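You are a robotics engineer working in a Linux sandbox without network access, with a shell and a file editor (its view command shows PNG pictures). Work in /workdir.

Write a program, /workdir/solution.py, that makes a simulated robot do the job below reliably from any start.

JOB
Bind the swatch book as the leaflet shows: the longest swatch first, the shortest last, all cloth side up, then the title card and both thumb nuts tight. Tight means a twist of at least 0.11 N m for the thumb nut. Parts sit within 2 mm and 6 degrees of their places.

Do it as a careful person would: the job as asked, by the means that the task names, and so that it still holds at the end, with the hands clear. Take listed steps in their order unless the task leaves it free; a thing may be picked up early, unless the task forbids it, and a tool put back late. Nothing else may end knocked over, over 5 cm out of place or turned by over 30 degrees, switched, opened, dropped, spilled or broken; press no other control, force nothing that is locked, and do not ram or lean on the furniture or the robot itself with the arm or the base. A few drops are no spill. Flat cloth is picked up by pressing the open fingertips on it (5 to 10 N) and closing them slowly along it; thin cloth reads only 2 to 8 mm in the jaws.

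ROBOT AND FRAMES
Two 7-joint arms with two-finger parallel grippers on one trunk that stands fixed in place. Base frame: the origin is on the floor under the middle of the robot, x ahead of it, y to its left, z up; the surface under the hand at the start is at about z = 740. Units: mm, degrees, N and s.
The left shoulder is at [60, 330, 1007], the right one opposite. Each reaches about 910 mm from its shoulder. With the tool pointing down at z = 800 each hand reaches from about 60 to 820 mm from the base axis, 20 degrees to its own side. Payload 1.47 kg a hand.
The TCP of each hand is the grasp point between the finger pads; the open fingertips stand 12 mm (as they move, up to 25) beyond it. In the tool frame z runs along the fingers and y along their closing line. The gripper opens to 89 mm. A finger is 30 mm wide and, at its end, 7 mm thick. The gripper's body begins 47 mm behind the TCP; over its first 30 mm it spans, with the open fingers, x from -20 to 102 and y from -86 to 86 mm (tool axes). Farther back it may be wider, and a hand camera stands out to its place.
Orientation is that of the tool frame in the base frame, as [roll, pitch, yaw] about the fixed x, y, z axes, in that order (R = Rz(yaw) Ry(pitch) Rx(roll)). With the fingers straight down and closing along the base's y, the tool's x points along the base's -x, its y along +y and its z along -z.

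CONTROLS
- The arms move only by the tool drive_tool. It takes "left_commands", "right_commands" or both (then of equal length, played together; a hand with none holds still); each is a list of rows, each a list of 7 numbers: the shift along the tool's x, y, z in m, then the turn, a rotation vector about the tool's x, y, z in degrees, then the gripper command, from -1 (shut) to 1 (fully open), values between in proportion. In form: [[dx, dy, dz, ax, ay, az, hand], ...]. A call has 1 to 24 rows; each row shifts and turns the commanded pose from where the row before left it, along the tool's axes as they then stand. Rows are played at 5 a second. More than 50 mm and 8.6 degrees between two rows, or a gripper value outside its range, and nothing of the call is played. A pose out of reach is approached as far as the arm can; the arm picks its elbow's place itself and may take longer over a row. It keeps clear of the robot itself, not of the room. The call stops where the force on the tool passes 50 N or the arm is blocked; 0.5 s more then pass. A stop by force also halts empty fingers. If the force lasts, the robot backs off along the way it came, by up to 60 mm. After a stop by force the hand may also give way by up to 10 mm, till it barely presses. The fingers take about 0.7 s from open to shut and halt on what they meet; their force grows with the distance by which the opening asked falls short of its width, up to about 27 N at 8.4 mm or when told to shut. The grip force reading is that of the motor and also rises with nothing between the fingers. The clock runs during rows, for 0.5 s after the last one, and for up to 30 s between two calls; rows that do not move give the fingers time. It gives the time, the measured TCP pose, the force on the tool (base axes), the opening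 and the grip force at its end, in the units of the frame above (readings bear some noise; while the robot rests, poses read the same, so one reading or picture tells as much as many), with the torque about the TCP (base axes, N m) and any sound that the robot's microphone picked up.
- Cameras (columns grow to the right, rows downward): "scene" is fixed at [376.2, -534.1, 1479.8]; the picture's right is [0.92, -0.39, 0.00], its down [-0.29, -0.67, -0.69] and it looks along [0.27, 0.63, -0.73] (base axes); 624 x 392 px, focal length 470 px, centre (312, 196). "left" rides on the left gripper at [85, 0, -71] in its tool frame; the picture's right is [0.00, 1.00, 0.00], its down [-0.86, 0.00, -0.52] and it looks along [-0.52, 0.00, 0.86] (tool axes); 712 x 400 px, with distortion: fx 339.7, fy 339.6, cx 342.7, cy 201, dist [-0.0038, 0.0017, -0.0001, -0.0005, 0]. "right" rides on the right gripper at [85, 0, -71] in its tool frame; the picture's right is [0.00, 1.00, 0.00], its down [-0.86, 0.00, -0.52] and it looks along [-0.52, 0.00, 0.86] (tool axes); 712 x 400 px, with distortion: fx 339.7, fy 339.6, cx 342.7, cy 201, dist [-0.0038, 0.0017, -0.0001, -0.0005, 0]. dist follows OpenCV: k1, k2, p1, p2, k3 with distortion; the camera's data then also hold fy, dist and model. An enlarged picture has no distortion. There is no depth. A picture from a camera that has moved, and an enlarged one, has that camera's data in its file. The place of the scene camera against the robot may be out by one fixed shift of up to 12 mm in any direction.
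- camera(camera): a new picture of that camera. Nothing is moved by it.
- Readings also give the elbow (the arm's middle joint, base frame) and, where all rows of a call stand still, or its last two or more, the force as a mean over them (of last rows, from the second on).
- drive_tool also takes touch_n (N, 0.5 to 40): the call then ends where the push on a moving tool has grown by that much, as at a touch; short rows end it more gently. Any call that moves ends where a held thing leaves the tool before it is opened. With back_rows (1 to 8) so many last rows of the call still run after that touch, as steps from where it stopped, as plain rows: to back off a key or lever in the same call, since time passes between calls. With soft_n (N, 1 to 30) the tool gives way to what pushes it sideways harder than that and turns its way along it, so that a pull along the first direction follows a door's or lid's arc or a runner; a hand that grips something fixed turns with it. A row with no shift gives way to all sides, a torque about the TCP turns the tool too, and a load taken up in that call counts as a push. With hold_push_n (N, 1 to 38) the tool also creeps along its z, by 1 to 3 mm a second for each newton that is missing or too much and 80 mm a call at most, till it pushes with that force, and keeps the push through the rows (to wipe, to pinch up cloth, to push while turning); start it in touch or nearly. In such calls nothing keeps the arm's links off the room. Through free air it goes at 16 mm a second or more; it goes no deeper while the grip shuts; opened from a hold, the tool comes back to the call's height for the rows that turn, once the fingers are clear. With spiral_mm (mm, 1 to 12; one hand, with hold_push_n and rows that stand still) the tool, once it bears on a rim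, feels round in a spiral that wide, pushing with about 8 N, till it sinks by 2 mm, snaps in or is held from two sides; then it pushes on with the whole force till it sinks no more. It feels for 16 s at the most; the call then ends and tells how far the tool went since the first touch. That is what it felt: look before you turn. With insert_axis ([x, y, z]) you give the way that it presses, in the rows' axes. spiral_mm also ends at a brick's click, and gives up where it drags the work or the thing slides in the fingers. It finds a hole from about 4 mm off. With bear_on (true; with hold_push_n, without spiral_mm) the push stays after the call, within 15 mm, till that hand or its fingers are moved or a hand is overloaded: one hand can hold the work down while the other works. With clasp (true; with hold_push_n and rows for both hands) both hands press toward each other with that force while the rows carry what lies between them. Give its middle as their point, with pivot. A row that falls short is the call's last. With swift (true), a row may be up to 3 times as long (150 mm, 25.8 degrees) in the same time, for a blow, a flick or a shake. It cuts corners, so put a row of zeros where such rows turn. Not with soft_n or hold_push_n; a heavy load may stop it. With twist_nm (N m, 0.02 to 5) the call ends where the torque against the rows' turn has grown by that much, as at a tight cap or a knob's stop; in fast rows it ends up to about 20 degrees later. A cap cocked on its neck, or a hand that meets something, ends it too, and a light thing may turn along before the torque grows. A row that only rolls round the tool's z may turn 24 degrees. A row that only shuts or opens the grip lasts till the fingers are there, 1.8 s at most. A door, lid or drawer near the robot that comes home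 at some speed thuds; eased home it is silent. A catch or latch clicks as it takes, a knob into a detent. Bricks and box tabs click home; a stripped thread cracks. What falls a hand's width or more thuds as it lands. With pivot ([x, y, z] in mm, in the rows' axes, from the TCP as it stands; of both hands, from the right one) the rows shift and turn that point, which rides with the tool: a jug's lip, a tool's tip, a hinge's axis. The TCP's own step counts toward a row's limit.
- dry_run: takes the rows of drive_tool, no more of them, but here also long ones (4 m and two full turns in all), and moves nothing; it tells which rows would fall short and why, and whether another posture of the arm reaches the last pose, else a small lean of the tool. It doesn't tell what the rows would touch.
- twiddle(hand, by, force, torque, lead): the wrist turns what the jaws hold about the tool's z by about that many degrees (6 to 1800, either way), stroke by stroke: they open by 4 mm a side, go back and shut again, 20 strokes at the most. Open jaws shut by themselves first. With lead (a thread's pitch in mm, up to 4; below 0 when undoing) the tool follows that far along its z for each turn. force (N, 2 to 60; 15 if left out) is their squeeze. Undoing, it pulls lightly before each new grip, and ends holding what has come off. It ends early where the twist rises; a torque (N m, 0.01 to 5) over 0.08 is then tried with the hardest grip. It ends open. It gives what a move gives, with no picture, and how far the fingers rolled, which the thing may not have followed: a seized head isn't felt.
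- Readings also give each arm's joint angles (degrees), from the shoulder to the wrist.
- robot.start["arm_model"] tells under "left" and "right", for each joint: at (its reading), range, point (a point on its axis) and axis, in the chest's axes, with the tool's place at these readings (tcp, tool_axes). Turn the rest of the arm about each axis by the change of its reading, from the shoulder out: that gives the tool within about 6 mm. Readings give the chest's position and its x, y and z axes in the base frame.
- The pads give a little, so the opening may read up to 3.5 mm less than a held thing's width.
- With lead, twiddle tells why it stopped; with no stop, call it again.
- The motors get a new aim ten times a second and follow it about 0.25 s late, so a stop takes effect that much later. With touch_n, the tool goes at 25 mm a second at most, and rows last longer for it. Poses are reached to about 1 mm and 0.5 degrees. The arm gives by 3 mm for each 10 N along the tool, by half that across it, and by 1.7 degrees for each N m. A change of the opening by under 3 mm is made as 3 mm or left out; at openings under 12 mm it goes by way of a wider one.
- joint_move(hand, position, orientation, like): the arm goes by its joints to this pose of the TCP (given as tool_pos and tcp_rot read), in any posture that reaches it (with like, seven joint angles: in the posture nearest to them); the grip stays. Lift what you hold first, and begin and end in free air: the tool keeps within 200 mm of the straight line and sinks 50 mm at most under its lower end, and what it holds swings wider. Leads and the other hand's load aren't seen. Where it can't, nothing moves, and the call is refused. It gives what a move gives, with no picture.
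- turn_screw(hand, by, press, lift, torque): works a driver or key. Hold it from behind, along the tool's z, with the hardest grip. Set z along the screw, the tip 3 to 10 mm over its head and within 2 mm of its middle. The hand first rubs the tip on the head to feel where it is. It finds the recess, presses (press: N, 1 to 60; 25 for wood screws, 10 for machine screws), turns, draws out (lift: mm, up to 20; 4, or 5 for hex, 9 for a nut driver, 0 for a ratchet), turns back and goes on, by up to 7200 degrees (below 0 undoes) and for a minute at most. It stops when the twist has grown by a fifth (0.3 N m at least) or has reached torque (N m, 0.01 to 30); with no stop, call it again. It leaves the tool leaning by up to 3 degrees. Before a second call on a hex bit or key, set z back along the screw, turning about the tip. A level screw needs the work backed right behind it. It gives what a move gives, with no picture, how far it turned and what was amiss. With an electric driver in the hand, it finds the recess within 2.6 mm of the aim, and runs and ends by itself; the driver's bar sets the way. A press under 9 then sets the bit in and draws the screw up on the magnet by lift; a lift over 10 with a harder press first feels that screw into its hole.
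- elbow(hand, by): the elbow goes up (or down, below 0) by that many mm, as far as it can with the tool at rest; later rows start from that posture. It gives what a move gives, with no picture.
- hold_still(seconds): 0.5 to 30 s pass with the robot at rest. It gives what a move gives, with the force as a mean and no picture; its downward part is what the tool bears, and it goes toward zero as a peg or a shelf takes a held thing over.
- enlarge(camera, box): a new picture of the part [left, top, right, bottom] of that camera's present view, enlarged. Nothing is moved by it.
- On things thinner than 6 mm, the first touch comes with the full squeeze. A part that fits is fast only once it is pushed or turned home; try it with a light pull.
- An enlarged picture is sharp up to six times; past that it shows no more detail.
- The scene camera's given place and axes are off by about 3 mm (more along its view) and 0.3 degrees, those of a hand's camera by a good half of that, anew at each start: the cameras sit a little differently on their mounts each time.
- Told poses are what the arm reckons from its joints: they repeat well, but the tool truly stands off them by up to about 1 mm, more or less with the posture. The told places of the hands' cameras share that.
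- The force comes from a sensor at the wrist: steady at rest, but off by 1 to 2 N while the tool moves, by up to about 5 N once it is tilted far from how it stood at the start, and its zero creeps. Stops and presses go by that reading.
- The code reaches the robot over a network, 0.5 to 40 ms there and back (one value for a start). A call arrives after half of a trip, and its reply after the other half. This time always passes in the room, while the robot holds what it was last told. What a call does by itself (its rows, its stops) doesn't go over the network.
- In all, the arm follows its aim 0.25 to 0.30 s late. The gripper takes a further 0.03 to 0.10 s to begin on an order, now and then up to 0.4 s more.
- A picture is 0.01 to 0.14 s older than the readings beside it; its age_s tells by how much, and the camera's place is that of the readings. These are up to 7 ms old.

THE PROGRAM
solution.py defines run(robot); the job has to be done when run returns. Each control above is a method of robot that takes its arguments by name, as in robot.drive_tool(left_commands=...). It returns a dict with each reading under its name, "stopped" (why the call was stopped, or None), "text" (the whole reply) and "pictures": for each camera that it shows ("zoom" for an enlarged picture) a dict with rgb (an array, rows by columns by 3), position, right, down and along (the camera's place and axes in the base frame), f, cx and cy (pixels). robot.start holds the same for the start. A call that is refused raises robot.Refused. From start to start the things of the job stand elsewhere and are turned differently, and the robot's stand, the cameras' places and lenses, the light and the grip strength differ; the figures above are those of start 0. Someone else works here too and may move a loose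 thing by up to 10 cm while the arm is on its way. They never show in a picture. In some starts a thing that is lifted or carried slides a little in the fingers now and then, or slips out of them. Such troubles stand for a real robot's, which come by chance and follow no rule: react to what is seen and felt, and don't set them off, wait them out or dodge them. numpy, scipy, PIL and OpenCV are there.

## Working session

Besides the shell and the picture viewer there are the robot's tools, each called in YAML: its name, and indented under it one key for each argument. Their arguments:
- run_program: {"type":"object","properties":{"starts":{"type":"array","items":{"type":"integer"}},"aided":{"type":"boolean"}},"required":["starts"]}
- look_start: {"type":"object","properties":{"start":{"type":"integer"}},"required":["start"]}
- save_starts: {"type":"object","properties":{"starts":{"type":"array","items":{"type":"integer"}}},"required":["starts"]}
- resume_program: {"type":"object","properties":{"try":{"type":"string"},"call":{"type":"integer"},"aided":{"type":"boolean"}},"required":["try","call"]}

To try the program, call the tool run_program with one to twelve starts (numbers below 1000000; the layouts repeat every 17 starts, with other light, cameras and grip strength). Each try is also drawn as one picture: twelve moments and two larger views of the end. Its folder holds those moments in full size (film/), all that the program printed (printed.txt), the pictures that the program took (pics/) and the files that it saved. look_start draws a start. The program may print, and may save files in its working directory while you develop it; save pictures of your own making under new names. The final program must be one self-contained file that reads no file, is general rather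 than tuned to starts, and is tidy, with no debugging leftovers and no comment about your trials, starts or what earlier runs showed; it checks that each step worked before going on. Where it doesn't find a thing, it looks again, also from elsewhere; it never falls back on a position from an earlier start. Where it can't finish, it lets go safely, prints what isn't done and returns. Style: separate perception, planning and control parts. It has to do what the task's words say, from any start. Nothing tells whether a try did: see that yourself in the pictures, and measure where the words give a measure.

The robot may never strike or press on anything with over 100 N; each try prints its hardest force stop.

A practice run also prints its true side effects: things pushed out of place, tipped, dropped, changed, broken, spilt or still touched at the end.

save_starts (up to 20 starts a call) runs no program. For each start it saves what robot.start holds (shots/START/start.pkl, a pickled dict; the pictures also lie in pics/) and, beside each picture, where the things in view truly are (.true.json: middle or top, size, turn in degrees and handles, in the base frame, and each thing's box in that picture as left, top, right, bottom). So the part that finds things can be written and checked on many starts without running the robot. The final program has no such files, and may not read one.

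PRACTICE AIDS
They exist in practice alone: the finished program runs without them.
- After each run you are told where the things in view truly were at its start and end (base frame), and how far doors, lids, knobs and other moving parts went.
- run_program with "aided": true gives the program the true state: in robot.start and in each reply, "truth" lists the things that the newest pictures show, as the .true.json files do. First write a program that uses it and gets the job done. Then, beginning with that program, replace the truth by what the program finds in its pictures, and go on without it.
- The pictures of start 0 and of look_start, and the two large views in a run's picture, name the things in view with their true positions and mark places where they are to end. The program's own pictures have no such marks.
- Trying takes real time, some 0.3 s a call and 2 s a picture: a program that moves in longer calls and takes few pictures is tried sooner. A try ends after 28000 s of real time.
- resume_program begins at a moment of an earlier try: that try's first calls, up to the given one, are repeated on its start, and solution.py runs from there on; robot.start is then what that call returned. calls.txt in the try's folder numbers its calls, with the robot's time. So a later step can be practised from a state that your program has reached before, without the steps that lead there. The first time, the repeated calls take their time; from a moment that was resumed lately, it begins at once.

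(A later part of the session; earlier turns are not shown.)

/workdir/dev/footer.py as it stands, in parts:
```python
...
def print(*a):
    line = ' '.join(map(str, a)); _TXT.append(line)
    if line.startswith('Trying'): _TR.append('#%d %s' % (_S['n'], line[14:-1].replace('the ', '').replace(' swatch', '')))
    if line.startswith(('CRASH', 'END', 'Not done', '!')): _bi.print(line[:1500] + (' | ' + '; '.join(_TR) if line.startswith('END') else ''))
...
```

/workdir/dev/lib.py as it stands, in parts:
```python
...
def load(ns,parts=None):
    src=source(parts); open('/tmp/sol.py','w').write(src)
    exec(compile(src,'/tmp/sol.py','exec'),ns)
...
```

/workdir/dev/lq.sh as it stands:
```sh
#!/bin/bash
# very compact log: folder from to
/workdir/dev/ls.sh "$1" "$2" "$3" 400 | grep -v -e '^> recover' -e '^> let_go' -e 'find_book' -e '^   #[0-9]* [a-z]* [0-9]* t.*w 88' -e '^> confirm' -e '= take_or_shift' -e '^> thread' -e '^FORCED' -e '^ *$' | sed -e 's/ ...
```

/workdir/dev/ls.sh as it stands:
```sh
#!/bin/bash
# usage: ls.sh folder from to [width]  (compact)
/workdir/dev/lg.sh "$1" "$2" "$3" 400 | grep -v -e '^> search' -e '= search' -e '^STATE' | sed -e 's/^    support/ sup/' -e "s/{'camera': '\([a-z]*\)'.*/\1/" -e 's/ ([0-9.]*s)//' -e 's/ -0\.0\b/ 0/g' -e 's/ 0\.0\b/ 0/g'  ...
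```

```bash
cd /workdir && dev/lq.sh 025_start2 170 215 260 2>/dev/null || ls runs | tail
```

```text
#171 L 3 [504.6 -42.9 786.6] [179.6 -20.6 1.4] F [0.0 0 0.2] w 64.0  
#172 L feel6 [503.5 -42.4 778.6] [180.0 -20.9 1.2] F [-0.1 -0.3 0.5] w 64.0  
#173 L 2 [504.4 -42.2 779.7] [-180.0 -21.0 1.4] F [-0.1 1.5 4.0] w 0  
Trying again: the jaws missed the 150 mm swatch.
#174 L 2 [504.6 -42.1 779.2] [180.0 -20.9 1.3] F [-0.1 -0.1 0.3] w 63.6  
#175 L 2 [503.6 -42.7 817.9] [180.0 -20.9 1.3] F [0.1 0.1 0] w 63.6  
#177 pic   = loc 5 -> <653.8 133.5 790.3|0.0 -0.1 -1.1> sup 1.00
> bind Card(150 <619.1 -39.3 752.8|-0.0 3.0 1.4>)
#179 pic > take Card(150
#181 pic   = loc 9 -> <620.4 -44.0 751.6|-0.2 0.1 1.8> sup 1.00
  = settled <620.5 -44.0 752.4|0.0 3.2 1.8>
#184 pic   = loc 9 -> <619.5 -44.4 751.7|-0.6 0.4 1.7> sup 1.00
  = settled <619.5 -44.4 752.4|0.0 3.2 1.7>
> pick Grip(right tool<571.0 -45.8 770.7|180.0 -2.8 1.7> d7.2 o64 c8.6 goal<640.3 133.3 790.1|0.0 0 -0.7>)
#185 R 5 [571.8 -46.6 780.9] [179.8 -2.9 1.6] F [0.0 0.1 0.3] w 64.0  
#186 R feel6 [570.6 -45.1 769.9] [-180.0 -2.9 1.7] F [-0.8 -0.7 2.7] w 64.0  
#187 R 2 [570.9 -44.8 771.5] [179.8 -3.0 1.8] F [0.0 -0.1 5.5] w 58.0  
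#188 R 2 [570.6 -45.1 776.5] [-180.0 -2.9 1.8] F [-0.3 -0.2 -0.3] w 58.0  
#189 R 8 [575.8 73.5 798.5] [179.9 -4.8 0.1] F [-0.1 -0.1 0.1] w 58.0  ['right hand out of reach approached as far as the arm can: row 5 (row 5: joint 1 at its end (1 is at the shoulder); short by 24.0 mm and 0 degrees)']
#190 R 3 [576.6 74.1 798.8] [-180.0 -4.7 0.1] F [-0.1 0.1 -0.3] w 58.0  ['right hand out of reach approached as far as the arm can: row 1 (row 1: joint 1 at its end (1 is at the shoulder); short by 31.0 mm and 1.0 degrees)']
Trying again: the R hand fell short of its aim.
> put_down <626.6 -245.2 759.6|0.0 0 0.7>
#191 R 12 [575.4 -245.7 801.6] [-179.9 -6.2 0.1] F [-0.1 -0.3 -0.1] w 70.0  
#192 R 2 [575.4 -245.8 801.7] [-179.9 -6.2 0.1] F [-0.2 0.1 -0.3] w 0  
#193 R 2 [575.4 -245.7 801.7] [-179.9 -6.2 0.1] F [0.0 -0.1 -0.1] w 64.0  
#194 R 2 [575.8 -246.0 842.1] [180.0 -6.2 0.1] F [-0.5 -0.2 -0.3] w 64.0  
Trying again: the R hand fell short of its aim.
Trying again: the R hand fell short of its aim.
Trying again: the R hand fell short of its aim.
Trying again: the R hand fell short of its aim.
Trying again: the R hand fell short of its aim.
Not done because the R hand fell short of its aim. Left to do: bind the 150 mm swatch bind the 134 mm swatch bind the 118 mm swatch bind the 102 mm swatch bind the 86 mm swatch bind the 70 mm swatch bind the title card make the right nut tight make the L nut t
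```

```bash
cd /workdir && ls runs/025_start2 | head -20 && sed -n 1,60p dev/footer.py && grep -n "^#18[0-9] \|^#19[0-9] \|^#20[0-9] " runs/025_start2/log.txt | cut -c1-330
```

```text
calls.txt
film
film.png
log.pkl
log.txt
pics
printed.txt
solution.py
states.pkl


# ---------------- development logging ----------------
import pickle as _pk, time as _tm, traceback as _tb, functools as _ft
np.set_printoptions(precision=2, suppress=True, linewidth=250)
import builtins as _bi
_TXT = []; _TR = []
def print(*a):
    line = ' '.join(map(str, a)); _TXT.append(line)
    if line.startswith('Trying'): _TR.append('#%d %s' % (_S['n'], line[14:-1].replace('the ', '').replace(' swatch', '')))
    if line.startswith(('CRASH', 'END', 'Not done', '!')): _bi.print(line[:1500] + (' | ' + '; '.join(_TR) if line.startswith('END') else ''))
_LOG = []; _S = {'n': 0, 'truth': {}, 'b': None}
def _fmt(v):
    if isinstance(v, np.ndarray) and v.shape == (4, 4):
        return '<%s|%s>' % (' '.join('%.2f' % a for a in v[:3, 3]), ' '.join('%.1f' % a for a in Rotation.from_matrix(v[:3, :3]).as_euler('xyz', degrees=True)))
    if isinstance(v, Card): return 'Card(%s %s)' % (None if v.length is None else round(float(v.length)), _fmt(v.pose) if v.pose is not None else None)
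    if isinstance(v, Nut): return 'Nut(%s L%.2f)' % (_fmt(v.pose), v.likeness)
    if isinstance(v, Grip): return 'Grip(%s tool%s d%.1f o%.0f c%.1f goal%s)' % (v.hand, _fmt(v.tool), v.depth, v.opening, v.cost, _fmt(v.goal))
    if isinstance(v, Slide): return 'Slide(%s %s o%.0f way%s c%.1f %s)' % (v.hand, 'press' if v.presses else 'push', v.opening, v.way.round(), v.cost, _fmt(v.tool))
    if isinstance(v, Fit): return 'Fit(%s %.2f)' % (_fmt(v.pose), v.support)
    if isinstance(v, (float, np.floating)): return '%.2f' % v
    if isinstance(v, (bool, np.bool_, int, str, type(None))): return str(v)
    if isinstance(v, (list, tuple)) and len(v) < 13: return '[' + ', '.join(_fmt(a) for a in v) + ']'
    return '.'
class _Robot:
    def __init__(s, r): s._r = r; s.start = r.start; s.Refused = r.Refused
    def __getattr__(s, name):
        f = getattr(s._r, name)
        def call(**kw):
            r = f(**kw); _S['n'] += 1
            h = kw.get('hand') or kw.get('camera') or ('left' if 'left_commands' in kw else 'right')
            for t in r.get('truth') or []: _S['truth'][t['name']] = t
            opts = {k: v for k, v in kw.items() if not k.endswith('commands')}
            extra = [l for l in r['text'].split('\n') if l.strip() and not l.startswith(('left_', 'right_', 'chest', 'time_s', 'left joints', 'right joints', 'truth', 'stopped', 'picture'))] if name not in ('camera', 'enlarge') else ''
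            if name in ('camera', 'enlarge'): print('   #%d' % _S['n'], name, kw)
            else: print('   #%d %s %s %s t%s' % (_S['n'], name, h, opts or len(kw.get(h + '_commands', [])), r.get('time_s')), r.get(h + '_tool_pos'), r.get(h + '_tcp_rot'), 'F', r.get(h + '_force'), 'w', r.get(h + '_width'), 'q6', (r.get(h + '_joint angles') or [0] * 7)[5:], (r.get('stopped') or ''), extra or '')
            if name in ('camera', 'enlarge'):
                p = dict(list(r['pictures'].values())[0]); p['jpg'] = cv2.imencode('.png', np.asarray(p.pop('rgb')))[1]
                b = _S['b']
                _LOG.append((_S['n'], h, p, {k: v for k, v in b.arms[h].readings.items() if k not in ('pictures', 'text', 'arm_model')}, b.arms[h].camera_place, r.get('truth')))
            return r
        return call
def _trace(owner, name, show_args=True):
    f = owner[name] if isinstance(owner, dict) else getattr(owner, name)
    @_ft.wraps(f)
    def g(*a, **k):
        t = _tm.process_time()
        if not isinstance(owner, dict): print('>', name, ' '.join(_fmt(x) for x in a[1:]))
        r = f(*a, **k)
        if r is not None or isinstance(owner, dict): print('  =', name, ' '.join(x for x in map(_fmt, a) if x != '.') if isinstance(owner, dict) and show_args else '', '->', _fmt(r), '(%.1fs)' % (_tm.process_time() - t))
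        return r
    if isinstance(owner, dict): owner[name] = g
    else: setattr(owner, name, g)
for _n in ('locate', 'choose_slide', 'find_book', 'find_leaflet', 'find_swatches', 'find_title', 'find_nuts'): _trace(globals(), _n)
for _c in (Workplace, Binder):
    for _n in ('survey', 'confirm', 'pick_up', 'let_go', 'put_down', 'recover', 'bind', 'thread', 'close', 'set_on_post', 'search', 'slide', 'square', 'press_home', 'sight_nut', 'reach_for_nut', 'take_or_shift'):
        if _n in vars(_c): _trace(_c, _n)
_settled = Scene.settled_card
def _st(s, v, c):
    r = _settled(s, v, c); print('  = settled', _fmt(r) if r is not c.pose else 'AS SEEN'); return r
```

```bash
cd /workdir && python - <<'E'
import pickle,glob
f=sorted(glob.glob('shots/*/start.pkl'))[0]
s=pickle.load(open(f,'rb'))
import pprint
pprint.pprint(s['arm_model'])
E
```

```text
{'left': {'at': [38.85, -16.91, -14.25, 116.32, -4.16, 80.15, -154.04],
          'axis': [[0.0, 0.0, -1.0],
                   [0.6273, 0.7788, 0.0],
                   [0.2266, -0.1825, -0.9567],
                   [0.4245, 0.9026, -0.0716],
                   [-0.8862, 0.4304, 0.1715],
                   [0.4368, 0.8996, -0.0001],
                   [0.0004, -0.0001, 1.0]],
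          'point': [[60.0, 330.0, 0.0],
                    [60.0, 330.0, 0.0],
                    [-6.4, 383.5, 280.3],
                    [39.6, 363.0, 295.1],
                    [357.6, 214.9, 312.5],
                    [357.6, 214.9, 312.5],
                    [425.9, 181.7, 215.5]],
          'range': [[-175.0, 175.0],
                    [-116.0, 118.0],
                    [-175.0, 175.0],
                    [-3.0, 181.0],
                    [-175.0, 175.0],
                    [-95.0, 178.0],
                    [-175.0, 175.0]],
          'slides': [False, False, False, False, False, False, False],
          'tcp': [425.8, 181.7, 65.7],
          'tool_axes': [[-1.0, -0.0011, 0.0004],
                        [-0.0011, 1.0, 0.0001],
                        [-0.0004, 0.0001, -1.0]]},
 'right': {'at': [79.69, -33.79, -47.15, 123.84, -24.36, 81.49, -138.28],
           'axis': [[0.0, 0.0, 1.0],
                    [-0.9838, 0.179, 0.0],
                    [-0.0996, -0.5472, 0.8311],
                    [-0.5601, 0.7212, 0.4078],
                    [0.7386, 0.6576, -0.1485],
                    [-0.665, 0.7469, -0.0002],
                    [-0.0002, -0.0005, -1.0]],
           'point': [[60.0, -330.0, 0.0],
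                     [60.0, -330.0, 0.0],
                     [30.8, -490.3, 243.5],
                     [74.0, -468.0, 263.4],
                     [356.1, -259.7, 282.3],
                     [356.1, -259.7, 282.3],
                     [412.8, -209.2, 185.3]],
           'range': [[-175.0, 175.0],
                     [-116.0, 118.0],
                     [-175.0, 175.0],
                     [-3.0, 181.0],
                     [-175.0, 175.0],
                     [-95.0, 178.0],
                     [-175.0, 175.0]],
           'slides': [False, False, False, False, False, False, False],
           'tcp': [412.8, -209.3, 35.5],
           'tool_axes': [[-1.0, 0.0006, 0.0002],
                         [0.0006, 1.0, -0.0005],
                         [-0.0002, -0.0005, -1.0]]}}
```

```bash
cd /workdir && python - <<'E'
import pickle,glob,numpy as np
for run in ['025_start2']:
    L=pickle.load(open(f'runs/{run}/log.pkl','rb'))
    print(type(L), len(L))
    L = L if isinstance(L,list) else L['log']
    for n,h,p,r,c,t in L:
        if h=='right':
            print(n,h,np.round(r[h+'_tool_pos']),np.round(r[h+'_tcp_rot']),np.round(r[h+'_joint angles']))
E
grep -n "joint_move" runs/025_start2/log.txt | cut -c1-300; grep -c joint_move runs/02[345]*/log.txt; sed -n 60,200p dev/footer.py
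```

```text
<class 'list'> 50
85 right [ 615. -245.  828.] [180. -12.   2.] [ 51.  29. -44. 116.  31.  34. -14.]
93 right [571. 134. 954.] [-180.  -20.    0.] [ 78.  43. -47.  76.  20.  57.  34.]
95 right [574.  68. 955.] [180. -20.  -0.] [ 80.  34. -50.  91.  17.  50.  30.]
97 right [623. 130. 859.] [175. -19.   1.] [ 66.  58. -41.  63.  20.  56.  35.]
184 right [564. -45. 832.] [-180.  -21.    2.] [ 162.  -35. -126.  115.  -64.   40.   74.]
runs/023_start25/log.txt:0
runs/023_start26/log.txt:0
runs/023_start29/log.txt:0
runs/023_start31/log.txt:1
runs/024_start19/log.txt:0
runs/024_start22/log.txt:0
runs/024_start23/log.txt:0
runs/024_start32/log.txt:1
runs/024_start33/log.txt:0
runs/024_start43/log.txt:0
runs/024_start46/log.txt:0
runs/024_start47/log.txt:1
runs/025_start13/log.txt:0
runs/025_start14/log.txt:1
runs/025_start2/log.txt:0
runs/025_start5/log.txt:1
runs/025_start6/log.txt:0
runs/025_start9/log.txt:0
    r = _settled(s, v, c); print('  = settled', _fmt(r) if r is not c.pose else 'AS SEEN'); return r
Scene.settled_card = _st
_fit = fit_edges
def fit_edges(*a, **k):
    r = _fit(*a, **k); _S.setdefault('fits', []).append(r); return r
_locate = locate
def locate(*a, **k):
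    _S['fits'] = []; r = _locate(*a, **k); print('    support %.2f' % max([f.support for f in _S['fits'] if r is None or f.pose is r])); return r
_init = Workplace.__init__
def _i(s, *a): _init(s, *a); _S['b'] = s
Workplace.__init__ = _i
_survey = Workplace.survey
def _sv(s):
    _survey(s)
    print('SCENE table %.2f' % s.scene.table, _fmt(s.scene.book), _fmt(s.scene.leaflet))
    for t in s.scene.cards + s.scene.nuts: print('SCENE', _fmt(t))
Workplace.survey = _sv
_run = run
def run(robot):
    try: _run(_Robot(robot))
    except Exception: print('CRASH', _tb.format_exc())
    _pk.dump(_LOG, open('log.pkl', 'wb'))
    open('log.txt', 'w').write('\n'.join(_TXT) + '\n')
    print('END', _S['n'], 'calls')
import copy as _cp
_STATES = {}
def _plain(o):
    if isinstance(o, (Card, Nut)): return (type(o).__name__, _cp.deepcopy(vars(o)))
    return [_plain(a) for a in o] if isinstance(o, list) else _cp.deepcopy(o)
def _rich(o):
    if isinstance(o, tuple) and len(o) == 2 and o[0] in ('Card', 'Nut'): return globals()[o[0]](**o[1])
    return [_rich(a) for a in o] if isinstance(o, list) else o
def _light(r): return {k: v for k, v in r.items() if k not in ('pictures', 'text', 'truth')}
def _snapshot(b):
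    _STATES[_S['n']] = dict(scene={k: _plain(v) for k, v in vars(b.scene).items()}, hand=b.arm.hand,
        arms={h: {k: (_light(v) if k == 'readings' else {a: c for a, c in v.items() if a != 'rgb'} if k == 'lens' else _cp.deepcopy(v)) for k, v in vars(a).items() if k != 'robot'} for h, a in b.arms.items()})
    print('STATE', _S['n'])
def _restore(b, robot, st, n):
    b.scene = Scene(); vars(b.scene).update({k: _rich(v) for k, v in st['scene'].items()})
    b.arms = {h: Arm.__new__(Arm) for h in HANDS}
    for h, a in b.arms.items(): vars(a).update(st['arms'][h]); a.robot = robot
    b.arm = b.arms[st['hand']]; b.held = b.grip = None; b.slides = []; _S['b'] = b; _S['n'] = n
_persist = Binder.persist
def _ps(s, *a): _snapshot(s); return _persist(s, *a)
Binder.persist = _ps
_run2 = run
def run(robot):
    _run2(robot); _pk.dump(_STATES, open('states.pkl', 'wb'))
_tos = Binder.take_or_shift
def _ts(s, *a): _snapshot(s); return _tos(s, *a)
Binder.take_or_shift = _ts
_settled_nut = Scene.settled_nut
def _stn(s, v, c):
    r = _settled_nut(s, v, c); print('  = settled', _fmt(r)); return r
Scene.settled_nut = _stn
_fit_nut = fit_nut
def fit_nut(view, spot, search):
    r = _fit_nut(view, spot, search)
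    if search > 6: print('  = fit_nut', _fmt(r))
    return r
```

```bash
cd /workdir && python - <<'E'
import pickle,glob,numpy as np
for run in sorted(glob.glob('runs/02[45]_*')):
    L=pickle.load(open(f'{run}/log.pkl','rb'))
    last=None
    out=[]
    mx={'left':0,'right':0}
    for n,h,p,r,c,t in L:
        o='right' if h=='left' else 'left'
        q=tuple(np.round(r[o+'_joint angles']).astype(int)[:4])
        if q!=last: out.append(f"{n}{o[0]}{list(map(int,q))}")
        last=q
        mx[h]=max(mx[h],abs(r[h+'_joint angles'][2]))
    print(run,mx,' '.join(out))
E
```

```text
runs/024_start19 {'left': 69.0, 'right': 127.6} 6r[23, -45, -42, 138] 24r[22, -45, -42, 138] 29r[23, -45, -42, 138] 33r[22, -45, -42, 138] 75l[13, -40, -36, 139] 112r[34, -54, -48, 137] 157r[34, -53, -48, 137] 162r[34, -54, -48, 137] 166r[34, -53, -48, 137] 171r[34, -54, -48, 137] 177r[34, -53, -48, 137] 194l[32, -52, -47, 137] 204r[41, -59, -50, 136] 230l[-7, -34, -21, 140] 240r[44, -62, -51, 136]
runs/024_start22 {'left': 95.3, 'right': 0} 6r[-10, -33, -18, 140] 24r[-10, -33, -19, 140] 27r[-10, -33, -18, 140]
runs/024_start23 {'left': 69.4, 'right': 121.7} 6r[18, -42, -40, 139] 36r[18, -42, -39, 139] 84l[1, -36, -27, 140] 121r[33, -52, -48, 137] 137l[17, -42, -38, 139] 153r[41, -59, -51, 136] 203l[27, -48, -44, 138] 226r[32, -52, -47, 137] 235r[33, -52, -47, 137] 237r[32, -52, -47, 137] 240l[39, -58, -50, 137] 254r[-30, -31, -2, 140] 286l[-4, -34, -23, 139] 296r[-21, -31, -9, 140]
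runs/024_start32 {'left': 17.6, 'right': 33.3} 6r[26, -47, -44, 138] 121r[26, -46, -44, 138] 174l[2, -36, -28, 139] 185r[-31, -31, -1, 140] 201l[-9, -33, -19, 140] 211r[-24, -31, -6, 140] 230r[-24, -31, -7, 140]
runs/024_start33 {'left': 42.6, 'right': 38.7} 6r[25, -47, -44, 138] 81r[25, -47, -44, 139] 86r[25, -47, -44, 138] 118r[25, -47, -44, 139] 120r[25, -47, -44, 138] 125r[25, -47, -44, 139] 133r[25, -47, -44, 138] 135r[25, -47, -44, 139] 148r[25, -47, -44, 138] 150r[25, -47, -44, 139] 217r[25, -46, -43, 139] 220l[-10, -32, -19, 140] 230r[32, -51, -47, 138] 235r[32, -51, -46, 138]
runs/024_start43 {'left': 18.6, 'right': 39.0} 6r[3, -36, -29, 139] 79r[3, -36, -28, 139] 200l[-15, -32, -14, 140] 211r[22, -44, -42, 138] 228l[-11, -33, -18, 140] 238r[28, -48, -45, 138]
runs/024_start46 {'left': 47.5, 'right': 42.1} 6r[16, -41, -38, 139] 72l[11, -39, -34, 139] 102r[31, -50, -46, 138] 157r[30, -50, -46, 138] 163r[31, -50, -46, 138] 168r[30, -50, -46, 138] 183l[31, -51, -46, 138] 193r[39, -57, -49, 136] 222r[38, -57, -49, 136] 232r[38, -56, -49, 136]
runs/024_start47 {'left': 20.5, 'right': 26.3} 6r[20, -43, -40, 139] 177r[19, -43, -40, 139] 180l[8, -38, -32, 139] 192r[-32, -32, 0, 140] 211l[-10, -33, -18, 140] 221r[-26, -31, -5, 140]
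runs/025_start13 {'left': 25.7, 'right': 132.9} 6r[25, -46, -44, 138] 62r[25, -46, -43, 138] 130l[1, -36, -27, 140] 145r[29, -49, -46, 137] 150r[30, -49, -46, 137] 154r[29, -49, -46, 137] 220r[29, -48, -46, 137] 224r[29, -49, -46, 137] 238r[29, -48, -46, 137] 294l[15, -42, -37, 139] 307r[57, -77, -51, 134] 320r[57, -76, -51, 134] 349l[-10, -33, -19, 140] 376r[30, -50, -46, 138]
runs/025_start14 {'left': 54.4, 'right': 38.6} 6r[1, -36, -27, 140] 370l[24, -46, -43, 138] 383r[25, -46, -43, 138] 411r[24, -46, -43, 138] 414l[-12, -33, -17, 140] 426r[-32, -31, -1, 140]
runs/025_start2 {'left': 58.6, 'right': 125.9} 6r[26, -48, -44, 138] 24r[26, -47, -44, 138] 85l[23, -44, -43, 138] 100r[45, -64, -51, 136] 156r[44, -64, -51, 136] 184l[37, -56, -48, 137]
runs/025_start5 {'left': 127.5, 'right': 0} 6r[-1, -34, -25, 140] 14r[-2, -34, -25, 140]
runs/025_start6 {'left': 39.4, 'right': 31.6} 6r[-46, -32, 12, 140] 54r[-46, -32, 11, 140] 110l[10, -39, -34, 140] 159r[-19, -32, -11, 140] 273l[20, -42, -40, 138] 296r[-5, -34, -23, 140] 501l[22, -44, -42, 138] 543r[14, -40, -36, 139] 576l[-4, -34, -23, 140] 586r[22, -44, -42, 138]
runs/025_start9 {'left': 18.4, 'right': 41.0} 6r[5, -36, -30, 139] 307l[6, -37, -31, 140] 317r[24, -44, -42, 138] 331r[23, -44, -42, 138] 334l[-11, -32, -18, 139] 344r[28, -49, -45, 138]
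```

```bash
cd /workdir && grep -n "#19[0-9] \|#20[0-9] " runs/025_start2/log.txt | cut -c1-420; grep -n "#35[5-9] \|#36[0-5] " runs/025_start13/log.txt | cut -c1-420
```

```text
544:   #190 drive_tool right 3 t357.1 [576.6, 74.1, 798.8] [-180.0, -4.7, 0.1] F [-0.1, 0.1, -0.3] w 58.0 q6 [88.5, 72.1]  ['right hand out of reach, approached as far as the arm can: row 1 (row 1: joint 1 at its end (1 is at the shoulder); short by 31.0 mm and 1.0 degrees)']
548:   #191 drive_tool right 12 t360.4 [575.4, -245.7, 801.6] [-179.9, -6.2, 0.1] F [-0.1, -0.3, -0.1] w 70.0 q6 [85.9, 56.7]  
549:   #192 drive_tool right 2 t362.0 [575.4, -245.8, 801.7] [-179.9, -6.2, 0.1] F [-0.2, 0.1, -0.3] w 0.0 q6 [85.9, 56.7]  
552:   #193 drive_tool right 2 t363.4 [575.4, -245.7, 801.7] [-179.9, -6.2, 0.1] F [0.0, -0.1, -0.1] w 64.0 q6 [85.9, 56.7]  
553:   #194 drive_tool right 2 t364.4 [575.8, -246.0, 842.1] [180.0, -6.2, 0.1] F [-0.5, -0.2, -0.3] w 64.0 q6 [88.3, 56.0]  
554:   #195 drive_tool right 12 t368.0 [562.4, 94.6, 943.0] [-179.8, -18.6, 0.3] F [-0.5, 0.1, -0.1] w 88.8 q6 [89.9, 78.1]  ['right hand out of reach, approached as far as the arm can: row 10 (row 10: joint 1 at its end (1 is at the shoulder); short by 5.0 mm and 0.0 degrees)']
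555:   #196 drive_tool right 2 t369.6 [563.6, 95.1, 943.7] [-179.8, -18.6, 0.2] F [-0.7, 0.4, -0.4] w 88.8 q6 [90.0, 77.9]  ['right hand out of reach, approached as far as the arm can: row 1 (row 1: joint 1 at its end (1 is at the shoulder); short by 40.0 mm and 1.0 degrees)']
558:   #197 drive_tool right 3 t370.5 [562.9, 95.9, 944.9] [-179.8, -18.6, 0.3] F [-0.6, 0.2, -0.2] w 88.8 q6 [90.1, 77.9]  ['right hand out of reach, approached as far as the arm can: row 1 (row 1: joint 1 at its end (1 is at the shoulder); short by 21.0 mm and 1.0 degrees)']
559:   #198 drive_tool right 2 t371.3 [562.9, 95.9, 944.9] [-179.8, -18.6, 0.3] F [-0.6, 0.3, -0.2] w 88.8 q6 [90.1, 77.9]  ['right hand out of reach, approached as far as the arm can: row 1 (row 1: joint 1 at its end (1 is at the shoulder); short by 39.0 mm and 1.0 degrees)']
562:   #199 drive_tool right 3 t372.1 [562.9, 95.9, 944.9] [-179.8, -18.6, 0.3] F [-0.6, 0.0, -0.2] w 88.8 q6 [90.1, 77.9]  ['right hand out of reach, approached as far as the arm can: row 1 (row 1: joint 1 at its end (1 is at the shoulder); short by 20.0 mm and 1.0 degrees)']
563:   #200 drive_tool right 2 t372.9 [562.9, 95.9, 944.9] [-179.8, -18.6, 0.3] F [-0.5, 0.2, -0.4] w 88.8 q6 [90.1, 77.9]  ['right hand out of reach, approached as far as the arm can: row 1 (row 1: joint 1 at its end (1 is at the shoulder); short by 39.0 mm and 1.0 degrees)']
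566:   #201 drive_tool right 3 t373.8 [562.9, 95.9, 944.9] [-179.8, -18.6, 0.3] F [-0.7, 0.1, -0.1] w 88.8 q6 [90.1, 77.9]  ['right hand out of reach, approached as far as the arm can: row 1 (row 1: joint 1 at its end (1 is at the shoulder); short by 20.0 mm and 1.0 degrees)']
567:   #202 drive_tool right 2 t374.6 [562.8, 95.9, 944.9] [-179.8, -18.6, 0.3] F [-0.5, 0.2, -0.4] w 88.8 q6 [90.1, 77.9]  ['right hand out of reach, approached as far as the arm can: row 1 (row 1: joint 1 at its end (1 is at the shoulder); short by 39.0 mm and 1.0 degrees)']
570:   #203 drive_tool right 3 t375.5 [562.8, 95.9, 944.9] [-179.8, -18.6, 0.3] F [-0.4, 0.2, -0.2] w 88.8 q6 [90.1, 77.9]  ['right hand out of reach, approached as far as the arm can: row 1 (row 1: joint 1 at its end (1 is at the shoulder); short by 20.0 mm and 1.0 degrees)']
571:   #204 drive_tool right 2 t376.3 [562.9, 95.9, 944.9] [-179.8, -18.6, 0.3] F [-0.4, -0.1, 0.0] w 88.8 q6 [90.1, 77.9]  ['right hand out of reach, approached as far as the arm can: row 1 (row 1: joint 1 at its end (1 is at the shoulder); short by 39.0 mm and 1.0 degrees)']
573:   #205 drive_tool right 19 t381.5 [327.0, -499.1, 998.1] [-179.9, -0.2, -0.3] F [-0.2, 0.2, -0.1] w 88.8 q6 [127.8, 34.5]  
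927:   #355 drive_tool right 2 t661.4 [475.0, -215.7, 790.1] [179.7, -0.1, -0.1] F [0.1, 0.0, 0.3] w 30.9 q6 [72.6, 63.9]  
928:   #356 drive_tool right 2 t662.4 [474.7, -215.8, 830.7] [179.7, -0.2, -0.1] F [0.3, 0.0, 0.2] w 30.9 q6 [76.5, 62.5]  
929:   #357 drive_tool right 13 t665.2 [524.8, 116.5, 927.3] [-179.9, -24.8, 0.0] F [0.6, -0.8, 0.7] w 88.5 q6 [84.4, 87.9]  ['right hand out of reach, approached as far as the arm can: row 11 (row 11: joint 1 at its end (1 is at the shoulder); short by 35.0 mm and 2.0 degrees)']
930:   #358 drive_tool right 3 t666.0 [526.0, 117.1, 928.0] [-179.9, -24.8, 0.1] F [0.3, -0.8, 0.7] w 88.5 q6 [86.3, 87.7]  ['right hand out of reach, approached as far as the arm can: row 1 (row 1: joint 1 at its end (1 is at the shoulder); short by 34.0 mm and 2.0 degrees)']
933:   #359 drive_tool right 19 t671.2 [326.7, -499.8, 996.4] [-179.7, 0.1, -0.2] F [0.2, 0.2, 0.1] w 88.5 q6 [126.4, 33.6]  
934:   #360 drive_tool right 2 t672.9 [329.4, -499.9, 1000.0] [179.9, -0.1, -0.3] F [0.4, 0.2, 0.1] w 88.5 q6 [126.2, 33.5]  
935:   #361 drive_tool right 21 t678.7 [533.8, 183.7, 947.0] [179.9, -30.1, 0.0] F [0.2, -1.2, 0.6] w 88.5 q6 [47.7, 64.0]  
936:   #362 camera {'camera': 'right'}
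942:   #363 drive_tool right 13 t682.2 [452.4, -216.9, 951.0] [-179.7, -20.1, 0.1] F [0.2, -0.9, 0.4] w 88.5 q6 [40.4, 41.7]  
943:   #364 camera {'camera': 'right'}
948:   #365 drive_tool right 4 t684.2 [502.2, -241.2, 832.3] [179.7, -0.1, -0.2] F [0.7, 0.0, 0.4] w 88.5 q6 [41.3, 2.1]  
```

```bash
cd /workdir && dev/lq.sh 025_start2 96 172 200
```

```text
#97 pic   = loc 9 -> <667.9 135.9 788.4|-11.2 0.1 0.2> sup 0.78
  = settled AS SEEN
#100 pic   = loc 9 -> <673.9 131.7 791.6|-0.4 -0.7 0.3> sup 0.76
  = settled AS SEEN
> pick Grip(left tool<638.1 131.6 806.7|180.0 -12.0 0.3> d9.0 o72 c0.3 goal<649.0 134.5 790.5|0.0 0 0.2>)
#101 L 4 [638.0 132.8 818.9] [-179.7 -11.9 0.3] F [-0.3 -0.2 0.3] w 72.0  
#102 L 2 [638.5 130.8 817.7] [179.9 -12.2 0.4] F [-0.2 0.1 0.4] w 72.0  
#103 L feel6 [638.0 132.1 807.2] [179.9 -12.2 0.4] F [0.2 0 0.2] w 72.0  
#104 L 2 [638.2 131.6 807.4] [-179.8 -12.0 0.3] F [0.0 0.1 0.3] w 0  
Trying again: the jaws missed the 150 mm swatch.
#105 L 2 [638.1 131.6 807.4] [-179.8 -12.0 0.3] F [-0.1 0.1 0.4] w 72.0  
#106 L 2 [638.3 132.0 847.5] [-179.8 -12.0 0.3] F [0.1 0.3 0.6] w 72.0  
#108 pic   = loc 5 -> <665.6 135.2 790.6|0.0 -0.1 0.2> sup 1.00
> bind Card(150 <673.9 131.8 791.6|0.2 0 0.3>)
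#110 pic   = loc 3 -> <664.4 134.2 762.0|0.0 0.4 0.4> sup 1.00
#112 pic #114 pic > take Card(150
#116 pic   = loc 9 -> <638.0 -38.4 751.9|-0.1 0 1.1> sup 1.00
  = settled <638.0 -38.4 752.0|-0.0 0 1.1>
  = choose_slide Card(150 <638.0 -38.4 752.0|-0.0 0 1.1>) L [] -> Slide(left push o0 way[-32.  -0.   0.] c8.0 <668.0 -38.4 767.0|180.0 -15.0 0.8>)
> slide Card(150 <638.0 -38.4 752.0|-0.0 0 1.1>) Slide(left push o0 way[-32.  -0.   0.] c8.0 <668.0 -38.4 767.0|180.0 -15.0 0.8>)
#118 L 2 [668.2 -38.8 816.9] [-179.9 -14.8 0.7] F [0.3 0 0.5] w 0  
#119 L 2 [667.7 -38.6 780.8] [179.9 -15.0 0.7] F [0.2 0.1 0.2] w 0  
#120 L feel3 [667.9 -38.4 776.2] [180.0 -15.0 0.7] F [0.3 0.3 0.6] w 0 STOP row 6 
#121 L feel6 [656.6 -35.9 777.7] [179.9 -15.7 1.0] F [0.2 -0.1 0.2] w 0 STOP row 5 
#122 L feel6 [657.8 -35.9 777.0] [179.9 -15.7 1.0] F [0.0 0.1 0.2] w 0  
#123 L 2 [659.2 -36.0 818.8] [179.9 -15.7 1.0] F [0.2 0.1 0.1] w 0  
> take Card(150
#125 pic   = loc 9 -> None sup 0.70
Trying again: the 150 mm swatch is no longer where it was.
#127 pic   = loc 5 -> <661.2 134.5 790.3|-0.0 -0.1 -0.2> sup 1.00
> bind Card(150 <628.7 -36.9 751.6|-0.0 0 1.2>)
> take Card(150
#129 pic   = loc 9 -> <628.6 -36.9 751.6|-0.0 0.3 1.2> sup 1.00
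  = settled <628.8 -36.8 752.8|0.0 3.2 1.2>
  = choose_slide Card(150 <628.8 -36.8 752.8|0.0 3.2 1.2>) L [] -> Slide(left push o0 way[-23.   1.   0.] c9.6 <659.7 -40.2 767.2|180.0 -15.0 -1.3>)
> slide Card(150 <628.8 -36.8 752.8|0.0 3.2 1.2>) Slide(left push o0 way[-23.   1.   0.] c9.6 <659.7 -40.2 767.2|180.0 -15.0 -1.3>)
#131 L 2 [660.2 -40.2 816.8] [-179.9 -14.8 -1.4] F [0.0 0.2 0.3] w 0  
#132 L 2 [659.5 -40.1 780.8] [180.0 -14.9 -1.4] F [0.0 -0.2 0.1] w 0  
#133 L feel3 [660.1 -40.1 776.1] [180.0 -14.9 -1.4] F [0.0 -0.1 0.7] w 0 STOP row 7 
#134 L feel6 [651.5 -39.0 777.1] [-180.0 -15.1 -0.9] F [0.2 -0.1 0.2] w 0 STOP row 5 
#135 L feel6 [653.0 -39.6 776.5] [179.9 -15.1 -0.9] F [-0.3 -0.1 0.4] w 0  
#136 L 2 [653.8 -39.4 816.7] [179.9 -15.1 -0.8] F [0.2 0.1 0.2] w 0  
> take Card(150
#138 pic   = loc 9 -> None sup 0.57
Trying again: the 150 mm swatch is no longer where it was.
#140 pic   = loc 5 -> <656.7 133.9 790.1|-0.0 -0.1 -0.7> sup 1.00
#142 pic   = loc 9 -> <655.3 133.1 790.1|-0.0 0 -0.7> sup 1.00
> bind Card(150 <600.6 -36.1 756.3|-9.4 0 0.6>)
#144 pic > take Card(150
#146 pic   = loc 9 -> <622.2 -35.4 751.5|0.3 0.3 1.5> sup 1.00
  = settled <622.3 -35.4 752.4|-0.0 3.2 1.5>
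  = choose_slide Card(150 <622.3 -35.4 752.4|-0.0 3.2 1.5>) L [] -> Slide(left push o14 way[-23.  -1.   0.] c6.4 <651.9 -34.8 767.5|180.0 -15.0 1.4>)
> slide Card(150 <622.3 -35.4 752.4|-0.0 3.2 1.5>) Slide(left push o14 way[-23.  -1.   0.] c6.4 <651.9 -34.8 767.5|180.0 -15.0 1.4>)
#148 L 2 [652.8 -35.2 818.3] [179.7 -15.0 1.7] F [-0.1 -0.2 0.3] w 13.6  
#149 L 2 [652.3 -34.1 780.8] [-179.9 -14.7 1.1] F [0.3 -0.2 0.2] w 13.6  
#150 L feel3 [652.2 -34.7 777.1] [-179.9 -14.7 1.6] F [0.1 0.2 1.0] w 13.6 STOP row 6 
#151 L feel6 [644.2 -34.2 777.5] [-179.9 -15.3 1.8] F [-0.1 -0.2 -0.2] w 13.6 STOP row 4 
#152 L feel6 [646.6 -35.2 777.1] [180.0 -15.3 1.8] F [-0.5 0 2.0] w 13.6  
#153 L 2 [646.7 -35.0 783.8] [-179.9 -15.2 1.3] F [0.1 -0.1 0.2] w 13.6  
#154 L 2 [646.5 -35.3 824.5] [-180.0 -15.3 1.3] F [0.1 0 0.2] w 13.6  
> take Card(150
#156 pic   = loc 9 -> None sup 0.63
Trying again: the 150 mm swatch is no longer where it was.
#158 pic   = loc 5 -> <653.9 133.6 790.3|-0.0 -0.1 -1.1> sup 1.00
> bind Card(150 <618.4 -34.7 751.6|0.0 0 1.5>)
> take Card(150
#160 pic   = loc 9 -> <618.3 -34.7 751.5|-0.5 0.2 1.6> sup 1.00
  = settled <618.4 -34.7 752.4|0.0 3.3 1.6>
  = choose_slide Card(150 <618.4 -34.7 752.4|0.0 3.3 1.6>) L [.] -> Slide(left press o0 way[ -9. -16.   0.] c28.2 <557.4 -36.4 773.3|180.0 0 0>)
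> slide Card(150 <618.4 -34.7 752.4|0.0 3.3 1.6>) Slide(left press o0 way[ -9. -16.   0.] c28.2 <557.4 -36.4 773.3|180.0 0 0>)
#162 L 2 [557.2 -35.4 823.2] [-179.8 0.2 0.1] F [0.0 -0.2 0.3] w 0  
#163 L 2 [557.6 -36.8 787.3] [-179.9 0 0.1] F [-0.1 -0.1 0.2] w 0  
#164 L feel3 [558.0 -37.1 776.3] [-179.9 0 0.1] F [0.0 0 0.8] w 0 STOP row 11 
#165 L {'hold_push_n': 6.0} [551.5 -51.5 776.3] [-179.8 -0.1 0.1] F [1.7 2.3 5.6] w 0  
#166 L 2 [549.7 -52.9 781.1] [-179.9 0 0.1] F [0.0 0 0.3] w 0  
#167 L 2 [549.7 -52.7 821.7] [-179.9 0 0.1] F [0.1 0.2 0.1] w 0  
> take Card(150
#169 pic   = loc 9 -> <618.4 -39.9 751.8|0.1 0.2 1.3> sup 1.00
  = settled <618.5 -39.9 752.4|-0.0 3.2 1.3>
> pick Grip(left tool<503.8 -42.6 777.1|180.0 -20.8 1.3> d7.4 o64 c20.3 goal<626.6 -245.2 759.6|0.0 0 0.7>)
#171 L 3 [504.6 -42.9 786.6] [179.6 -20.6 1.4] F [0.0 0 0.2] w 64.0  
#172 L feel6 [503.5 -42.4 778.6] [180.0 -20.9 1.2] F [-0.1 -0.3 0.5] w 64.0  
```

```bash
cd /workdir && awk '/#8[5-9] |#9[0-7] /{p=1} /#98 /{p=0} p' runs/025_start2/log.txt | cut -c1-260 | head -60; cat src/d_find.py
```

```text
   #85 camera {'camera': 'right'}
> confirm Card(150 <640.16 -245.14 760.04|0.0 0.0 1.6>) .
  = locate <640.16 -245.14 760.04|0.0 0.0 1.6> 9 [4, 4, 5, 6, 6, 4] 0.75 -> <639.09 -245.50 760.21|0.3 0.2 1.5> (0.1s)
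    support 1.00
  = find_swatches 760.04 -> [Card(None <639.07 -245.49 760.04|0.0 0.0 1.6>)] (0.1s)
  = find_title 760.04 -> [] (0.1s)
  = find_nuts 756.04 -> [Nut(<668.93 -288.36 755.84|-0.0 0.2 0.0> L0.92), Nut(<587.14 -294.49 755.84|0.2 -0.1 -0.0> L1.01)] (0.0s)
  = settled <639.04 -245.50 760.04|0.0 0.0 1.5>
> pick_up Card(150 <639.04 -245.50 760.04|0.0 0.0 1.5>) Grip(right tool<615.28 -246.14 775.07|180.0 -12.0 1.5> d9.0 o72 c2.8 goal<649.02 134.53 790.54|0.0 0.0 0.2>)
   #86 drive_tool right 3 t128.5 [615.3, -247.3, 786.9] [-179.9, -12.0, 1.6] F [-0.2, -0.2, -0.2] w 72.0 q6 [29.0, -17.9]  
   #87 drive_tool right {'touch_n': 6.0} t130.3 [615.6, -246.3, 775.4] [-179.9, -12.0, 1.7] F [-0.2, -0.1, -0.1] w 72.0 q6 [27.7, -18.7]  
   #88 drive_tool right 2 t131.7 [615.6, -246.3, 775.7] [-179.8, -12.0, 1.7] F [-0.2, -0.2, -0.1] w 58.0 q6 [27.7, -18.7]  
  = take_or_shift  -> True (0.8s)
> thread Card(150 <639.04 -245.50 760.04|0.0 0.0 1.5>)
   #89 drive_tool right 14 t134.6 [613.2, 67.8, 798.6] [-180.0, -12.1, 0.2] F [-0.1, 0.2, 0.0] w 0.0 q6 [46.9, 22.5] stopped in row 11 (right hand): the held thing left the tool; the commanded pose is now the measured one 
Trying again: the right hand lost its load.
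> recover 
> let_go 
   #90 drive_tool right 2 t136.4 [613.2, 67.6, 798.7] [-180.0, -12.1, 0.2] F [-0.1, 0.3, 0.0] w 72.0 q6 [46.9, 22.5]  
   #91 drive_tool right 2 t137.4 [613.4, 67.8, 838.9] [-180.0, -12.2, 0.1] F [-0.2, -0.1, -0.3] w 72.0 q6 [50.9, 23.4]  
   #92 drive_tool right 7 t139.4 [570.9, 133.8, 953.8] [-179.9, -19.9, 0.2] F [-0.3, 0.0, -0.4] w 88.8 q6 [56.8, 34.5]  
   #93 camera {'camera': 'right'}
  = locate <665.26 134.32 790.54|0.0 0.0 0.0> 5 [5, 5, 0.20, 0.10, 0.10, 3] 0.75 -> <664.55 134.43 790.37|-0.0 -0.1 0.1> (0.0s)
    support 1.00
  = find_book 740.04 -> <664.55 134.43 790.37|-0.0 -0.1 0.1> (0.3s)
> bind Card(150 <637.00 67.88 782.98|0.0 -0.1 0.2>)
> search . .
   #94 drive_tool right 3 t141.3 [574.0, 67.8, 955.0] [180.0, -19.8, -0.2] F [-0.4, -0.1, -0.3] w 88.8 q6 [50.3, 30.5]  
   #95 camera {'camera': 'right'}
  = find_swatches 760.04 -> [Card(102 <608.89 -155.93 760.04|0.0 0.0 1.5>), Card(134 <628.70 24.33 760.04|0.0 0.0 -0.9>), Card(86 <553.62 333.85 760.04|0.0 0.0 -1.0>), Card(None <637.58 -36.03 760.04|0.0 0.0 1.0>), Card(150 <661.32 128.36 792.37|-9.3 -1.3 -0.8
  = find_title 760.04 -> [] (0.4s)
  = find_nuts 756.04 -> [] (0.0s)
  = search  -> True (1.0s)
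STATE 95
> take_or_shift Card(150 <661.32 128.36 792.37|-9.3 -1.3 -0.8>) <649.02 134.53 790.54|0.0 0.0 0.2>
   #96 drive_tool right 4 t143.7 [623.3, 129.6, 859.3] [175.1, -19.4, 0.9] F [-0.8, 0.3, -0.5] w 88.8 q6 [56.5, 35.1]  
   #97 camera {'camera': 'right'}
> confirm Card(150 <661.32 128.36 792.37|-9.3 -1.3 -0.8>) .
  = locate <661.32 128.36 792.37|-9.3 -1.3 -0.8> 9 [4, 4, 5, 6, 6, 4] 0.75 -> <667.97 135.93 788.42|-11.2 0.1 0.2> (0.2s)
    support 0.78
  = find_swatches 760.04 -> [Card(None <628.99 24.50 760.04|0.0 0.0 -0.9>), Card(None <637.70 -40.24 750.15|-0.4 -0.2 1.1>), Card(None <664.24 133.82 760.04|0.0 0.0 0.2>)] (0.3s)
  = find_title 760.04 -> [Card(52 <723.80 23.82 760.04|0.0 0.0 0.3>)] (0.4s)
  = find_nuts 756.04 -> [] (0.1s)
  = settled AS SEEN
# ======================================================================================
# Perception: finding things without a guess
# ======================================================================================

class TopView:
    """A view flattened onto a level plane, around the spot under the camera."""

    def __init__(self, view, z, cell):
        self.z, self.cell = z, cell
        span = min(1.3 * (view.eye[2] - z), 400)
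        xs, ys = (np.arange(middle - span, middle + span, 10.0) for middle in view.eye[:2])
        rows, columns = np.nonzero(view.flatten(shift(z=z), xs, ys)[1])
        self.xs, self.ys = (np.arange(part.min() - 10, part.max() + 10, cell) for part in (xs[rows], ys[columns]))
        self.image, self.seen = view.flatten(shift(z=z), self.xs, self.ys)

    def peaks(self, score, least, apart):
        """The points where the score is highest for some way around, the best first."""
        size = 2 * int(apart / self.cell) + 1
        rows, columns = np.nonzero((score >= least) & (score == ndimage.maximum_filter(score, size)) & self.seen)
        order = np.argsort(-score[rows, columns])
        return [(np.array([self.xs[rows[i]], self.ys[columns[i]], self.z]), (rows[i], columns[i])) for i in order]

    def around(self, channel, radius):
        """A channel's values in twelve directions around every cell."""
        return np.array([np.roll(channel, np.round(step[:2] / self.cell).astype(int), (0, 1))
                         for step in ring(radius, count=12)])

    def matches(self, marks, grounds, headings, least):
        """The poses at which a pattern shows: brassy rectangles (marks) against plain ones (grounds)."""
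        outline = np.vstack([box_of(rectangle, 0, 0) for rectangle in (*marks, *grounds)])
        brass = np.where(self.seen, self.image[..., 3], 0).astype(np.float32)
        scores = []
        for heading in headings:
            turned = carry(turn(z=heading), outline)[:, :2] / self.cell
            low, high = np.floor(turned.min(0)).astype(int), np.ceil(turned.max(0)).astype(int)
            grid = np.stack(np.broadcast_arrays(*np.ogrid[low[0]:high[0] + 1, low[1]:high[1] + 1], 0), -1)
            local = carry(turn(z=-heading), grid * self.cell)
            marked, plain = (np.any([within(local, part) for part in parts], axis=0) for parts in (marks, grounds))
            area = (marked | plain).astype(np.float32)
            pattern = area * (marked - marked.sum() / area.sum())
            likeness, total, energy = (cv2.filter2D(image, -1, kernel.astype(np.float32), anchor=(-low[1], -low[0]))
                                       for image, kernel in ((brass, pattern), (brass, area), (brass ** 2, area)))
            spread = energy - total ** 2 / area.sum() + area.sum() * 0.02 ** 2
            scores.append(likeness / np.sqrt(spread * (pattern ** 2).sum()))
        best = np.argmax(scores, axis=0)
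        return [level_pose(point, headings[best[cell]]) for point, cell in self.peaks(np.max(scores, 0), least, 40)]


def find_swatches(view, z):
    """Swatches show as two dark holes in a white header. Most lie level, at about the height z."""
    top = TopView(view, z, 1.0)
    white = ndimage.gaussian_filter(top.image[..., :3].min(-1), 1.0)
    rim = top.around(white, 5.0).min(0)
    holes = [point for point, _ in top.peaks((rim - white) / (rim + 25), 0.12, 5)[:80]]
    edges, cards = Card().edges(), []
    for a, b in combinations(holes, 2):
        if not 0.5 < np.linalg.norm(a - b) / np.ptp(HOLE_PLACES) < 1.3:
            continue
        best = Fit(None, 0.72)
        for rolls, pitches, loose in (((0,), (0,), 3), (range(-56, 57, 8), range(-30, 31, 10), 8)):
            poses = [pose for pair, roll, pitch in product(((a, b), (b, a)), rolls, pitches)
                     for pose in [pose_by_holes(view, *pair, roll) @ turn(y=pitch)] if -22 < pose[2, 3] - z < 45]
            if poses and best.support < 0.92:
                start = poses[np.argmax(edge_scores(view, edges, poses))]
                fit = fit_edges(view, lambda *_: edges, start, (5, 5, 5, loose, loose, 5))
                best = fit if fit.support > best.support + 0.05 * (best.pose is not None) else best
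        if best.pose is not None and looks_like_swatch(view, best.pose):
            pose = about_as_high(view, best.pose, z)
            cards.append(Card(measure_length(view, pose), pose, sharpness(view, best)))
    return cards


def about_as_high(view, pose, z):
    """Distance and tilt show poorly from afar: a card that may lie level at the height z is taken to."""
    far = (view.eye[2] - z) / 300
    if abs(pose[2, 3] - z) > 14 * far ** 2 or angle_between(pose[:3, 2], UP) > 10 * far:
        return pose
    return level_pose(view.at_height(pose[:3, 3], z), heading_of(pose[:3, 0]))


def pose_by_holes(view, left, right, roll):
    """The pose of a card whose holes lie on the lines of sight through two points, the left one raised by roll."""
    rays = np.array([left, right]) - view.eye
    rays /= -rays[:, 2:]
    spacing, roll = np.ptp(HOLE_PLACES), np.radians(roll)
    apart, offset = rays[0] - rays[1], -spacing * np.sin(roll) * rays.mean(0)
    depth = np.roots([apart @ apart, 2 * apart @ offset, offset @ offset - spacing ** 2]).real.max()
    across = depth * apart + offset
    middle = view.eye + depth * rays.mean(0) - spacing * np.sin(roll) * apart / 4
    return level_pose(middle, heading_of(across) - 90) @ turn(x=np.degrees(roll))


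def find_title(view, z):
    """The title card shows as two lines of gold on plain dark grey."""
    title, lines = Card(TITLE_LENGTH), [(low, -21, high, 21) for low, high in TITLE_LINES]
    fits = []
    for guess in TopView(view, z, 2.0).matches(lines, [title.rectangle], np.arange(0, 360, 10), 0.55)[:4]:
        for pose in (guess, guess @ shift(TITLE_LINES[0][1] + TITLE_LINES[1][0]) @ turn(z=180)):
            start = slide_to_edges(view, title.edges(view, pose), pose, 3)
            fits.append(fit_edges(view, title.edges, start, (4, 4, 6, 8, 8, 6)))
    fits = [fit for fit in fits if fit.support > 0.6 and looks_like_title(view, fit.pose)]
    return [Card(TITLE_LENGTH, about_as_high(view, fit.pose, z), sharpness(view, fit))
            for fit in sorted(fits, key=lambda fit: -fit.support)[:1]]


def looks_like_title(view, pose):
    plain = np.vstack([view.patch(pose, part) for part in ((-11, -12, 11, 12), (-11, -25, -6, 25), (6, -25, 11, 25))])
    grey = plain.mean(0)
    gold = np.array([view.patch(pose, (low, -16, high, 16)).mean(0) for low, high in TITLE_LINES]) / grey
    return (np.all(plain.std(0) < 0.15 * grey + 2) and grey.min() > 0.55 * grey.max()
            and np.all(gold[:, 0] > 1.15) and np.all(gold[:, 0] > 1.1 * gold[:, 2]))


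def looks_like_swatch(view, pose):
    header, cloth = (view.patch(pose, (x, -25, x + 3, 25)).mean(0) for x in (CLOTH_START + 1.5, CLOTH_START - 4))
    return (cloth / header).min() < 0.88 and header.min() > 0.65 * header.max()


def sharpness(view, fit):
    """Near things that are seen from straight above, and wholly, are placed best."""
    sight = view.eye - fit.pose[:3, 3]
    return fit.support ** 2 * sight[2] / (sight @ sight)


def find_nuts(view, z, relief):
    """Nuts show as small spots of brass."""
    top = TopView(view, z, 1.5)
    brass = ndimage.gaussian_filter(top.image[..., 3], 2.0)
    surroundings = np.sort(top.around(brass, 17), axis=0)[8]
    nuts = []
    for point, _ in top.peaks(brass - np.maximum(surroundings, 0), 0.27, 12)[:12]:
        spot = relief.resting(view, point, NUT_HEIGHT / 2)
        fit = fit_nut(view, spot, 6)
        if fit and view.shows(carry(fit.pose, ring(NUT_RADIUS))):
            pose = shift(*view.at_height(fit.pose[:3, 3], spot[2]) - fit.pose[:3, 3]) @ fit.pose
            nuts.append(Nut(pose, sharpness(view, fit), fit.support))
    return nuts


def find_book(view, table):
    """The book lies between wooden rails on a green board."""
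    board = table + BOARD_THICKNESS
    for guess in TopView(view, board + RAIL_HEIGHT, 3.0).matches(RAILS, BESIDE_RAILS, np.arange(-45, 46, 3), 0.45)[:3]:
        guess[2, 3] = board + BACK_THICKNESS + POST_HEIGHT
        pose = locate(view, rail_edges, guess, 5, (5, 5, 0.2, 0.1, 0.1, 3), 0.75)
        if pose is not None:
            return pose
    return None


def find_leaflet(views, book, table):
    """The leaflet leans back from just behind the board: first its foot is sought, then its sides."""
    def best(runs, poses):
        edges = [Edge(run, "lighter") for run in runs]
        return poses[np.argmax(sum(edge_scores(view, edges, poses, 2.5) for view in views))]

    _, left, foot, right = sides((0, -LEAFLET_WIDTH / 2, 130, LEAFLET_WIDTH / 2), step=6)
    behind = level_pose((*book[:2, 3], table), heading_of(book[:3, 0])) @ shift(x=BOARD[2])
    pose = best([foot[np.abs(foot[:, 1]) < 120]], [behind @ shift(x) @ turn(z=heading) @ turn(y=-LEAFLET_SLOPE)
                                                   for x in range(6, 40, 2) for heading in range(-6, 7)])
    return best([left, right], [pose @ shift(y=y) for y in range(-200, 200, 2)])
```

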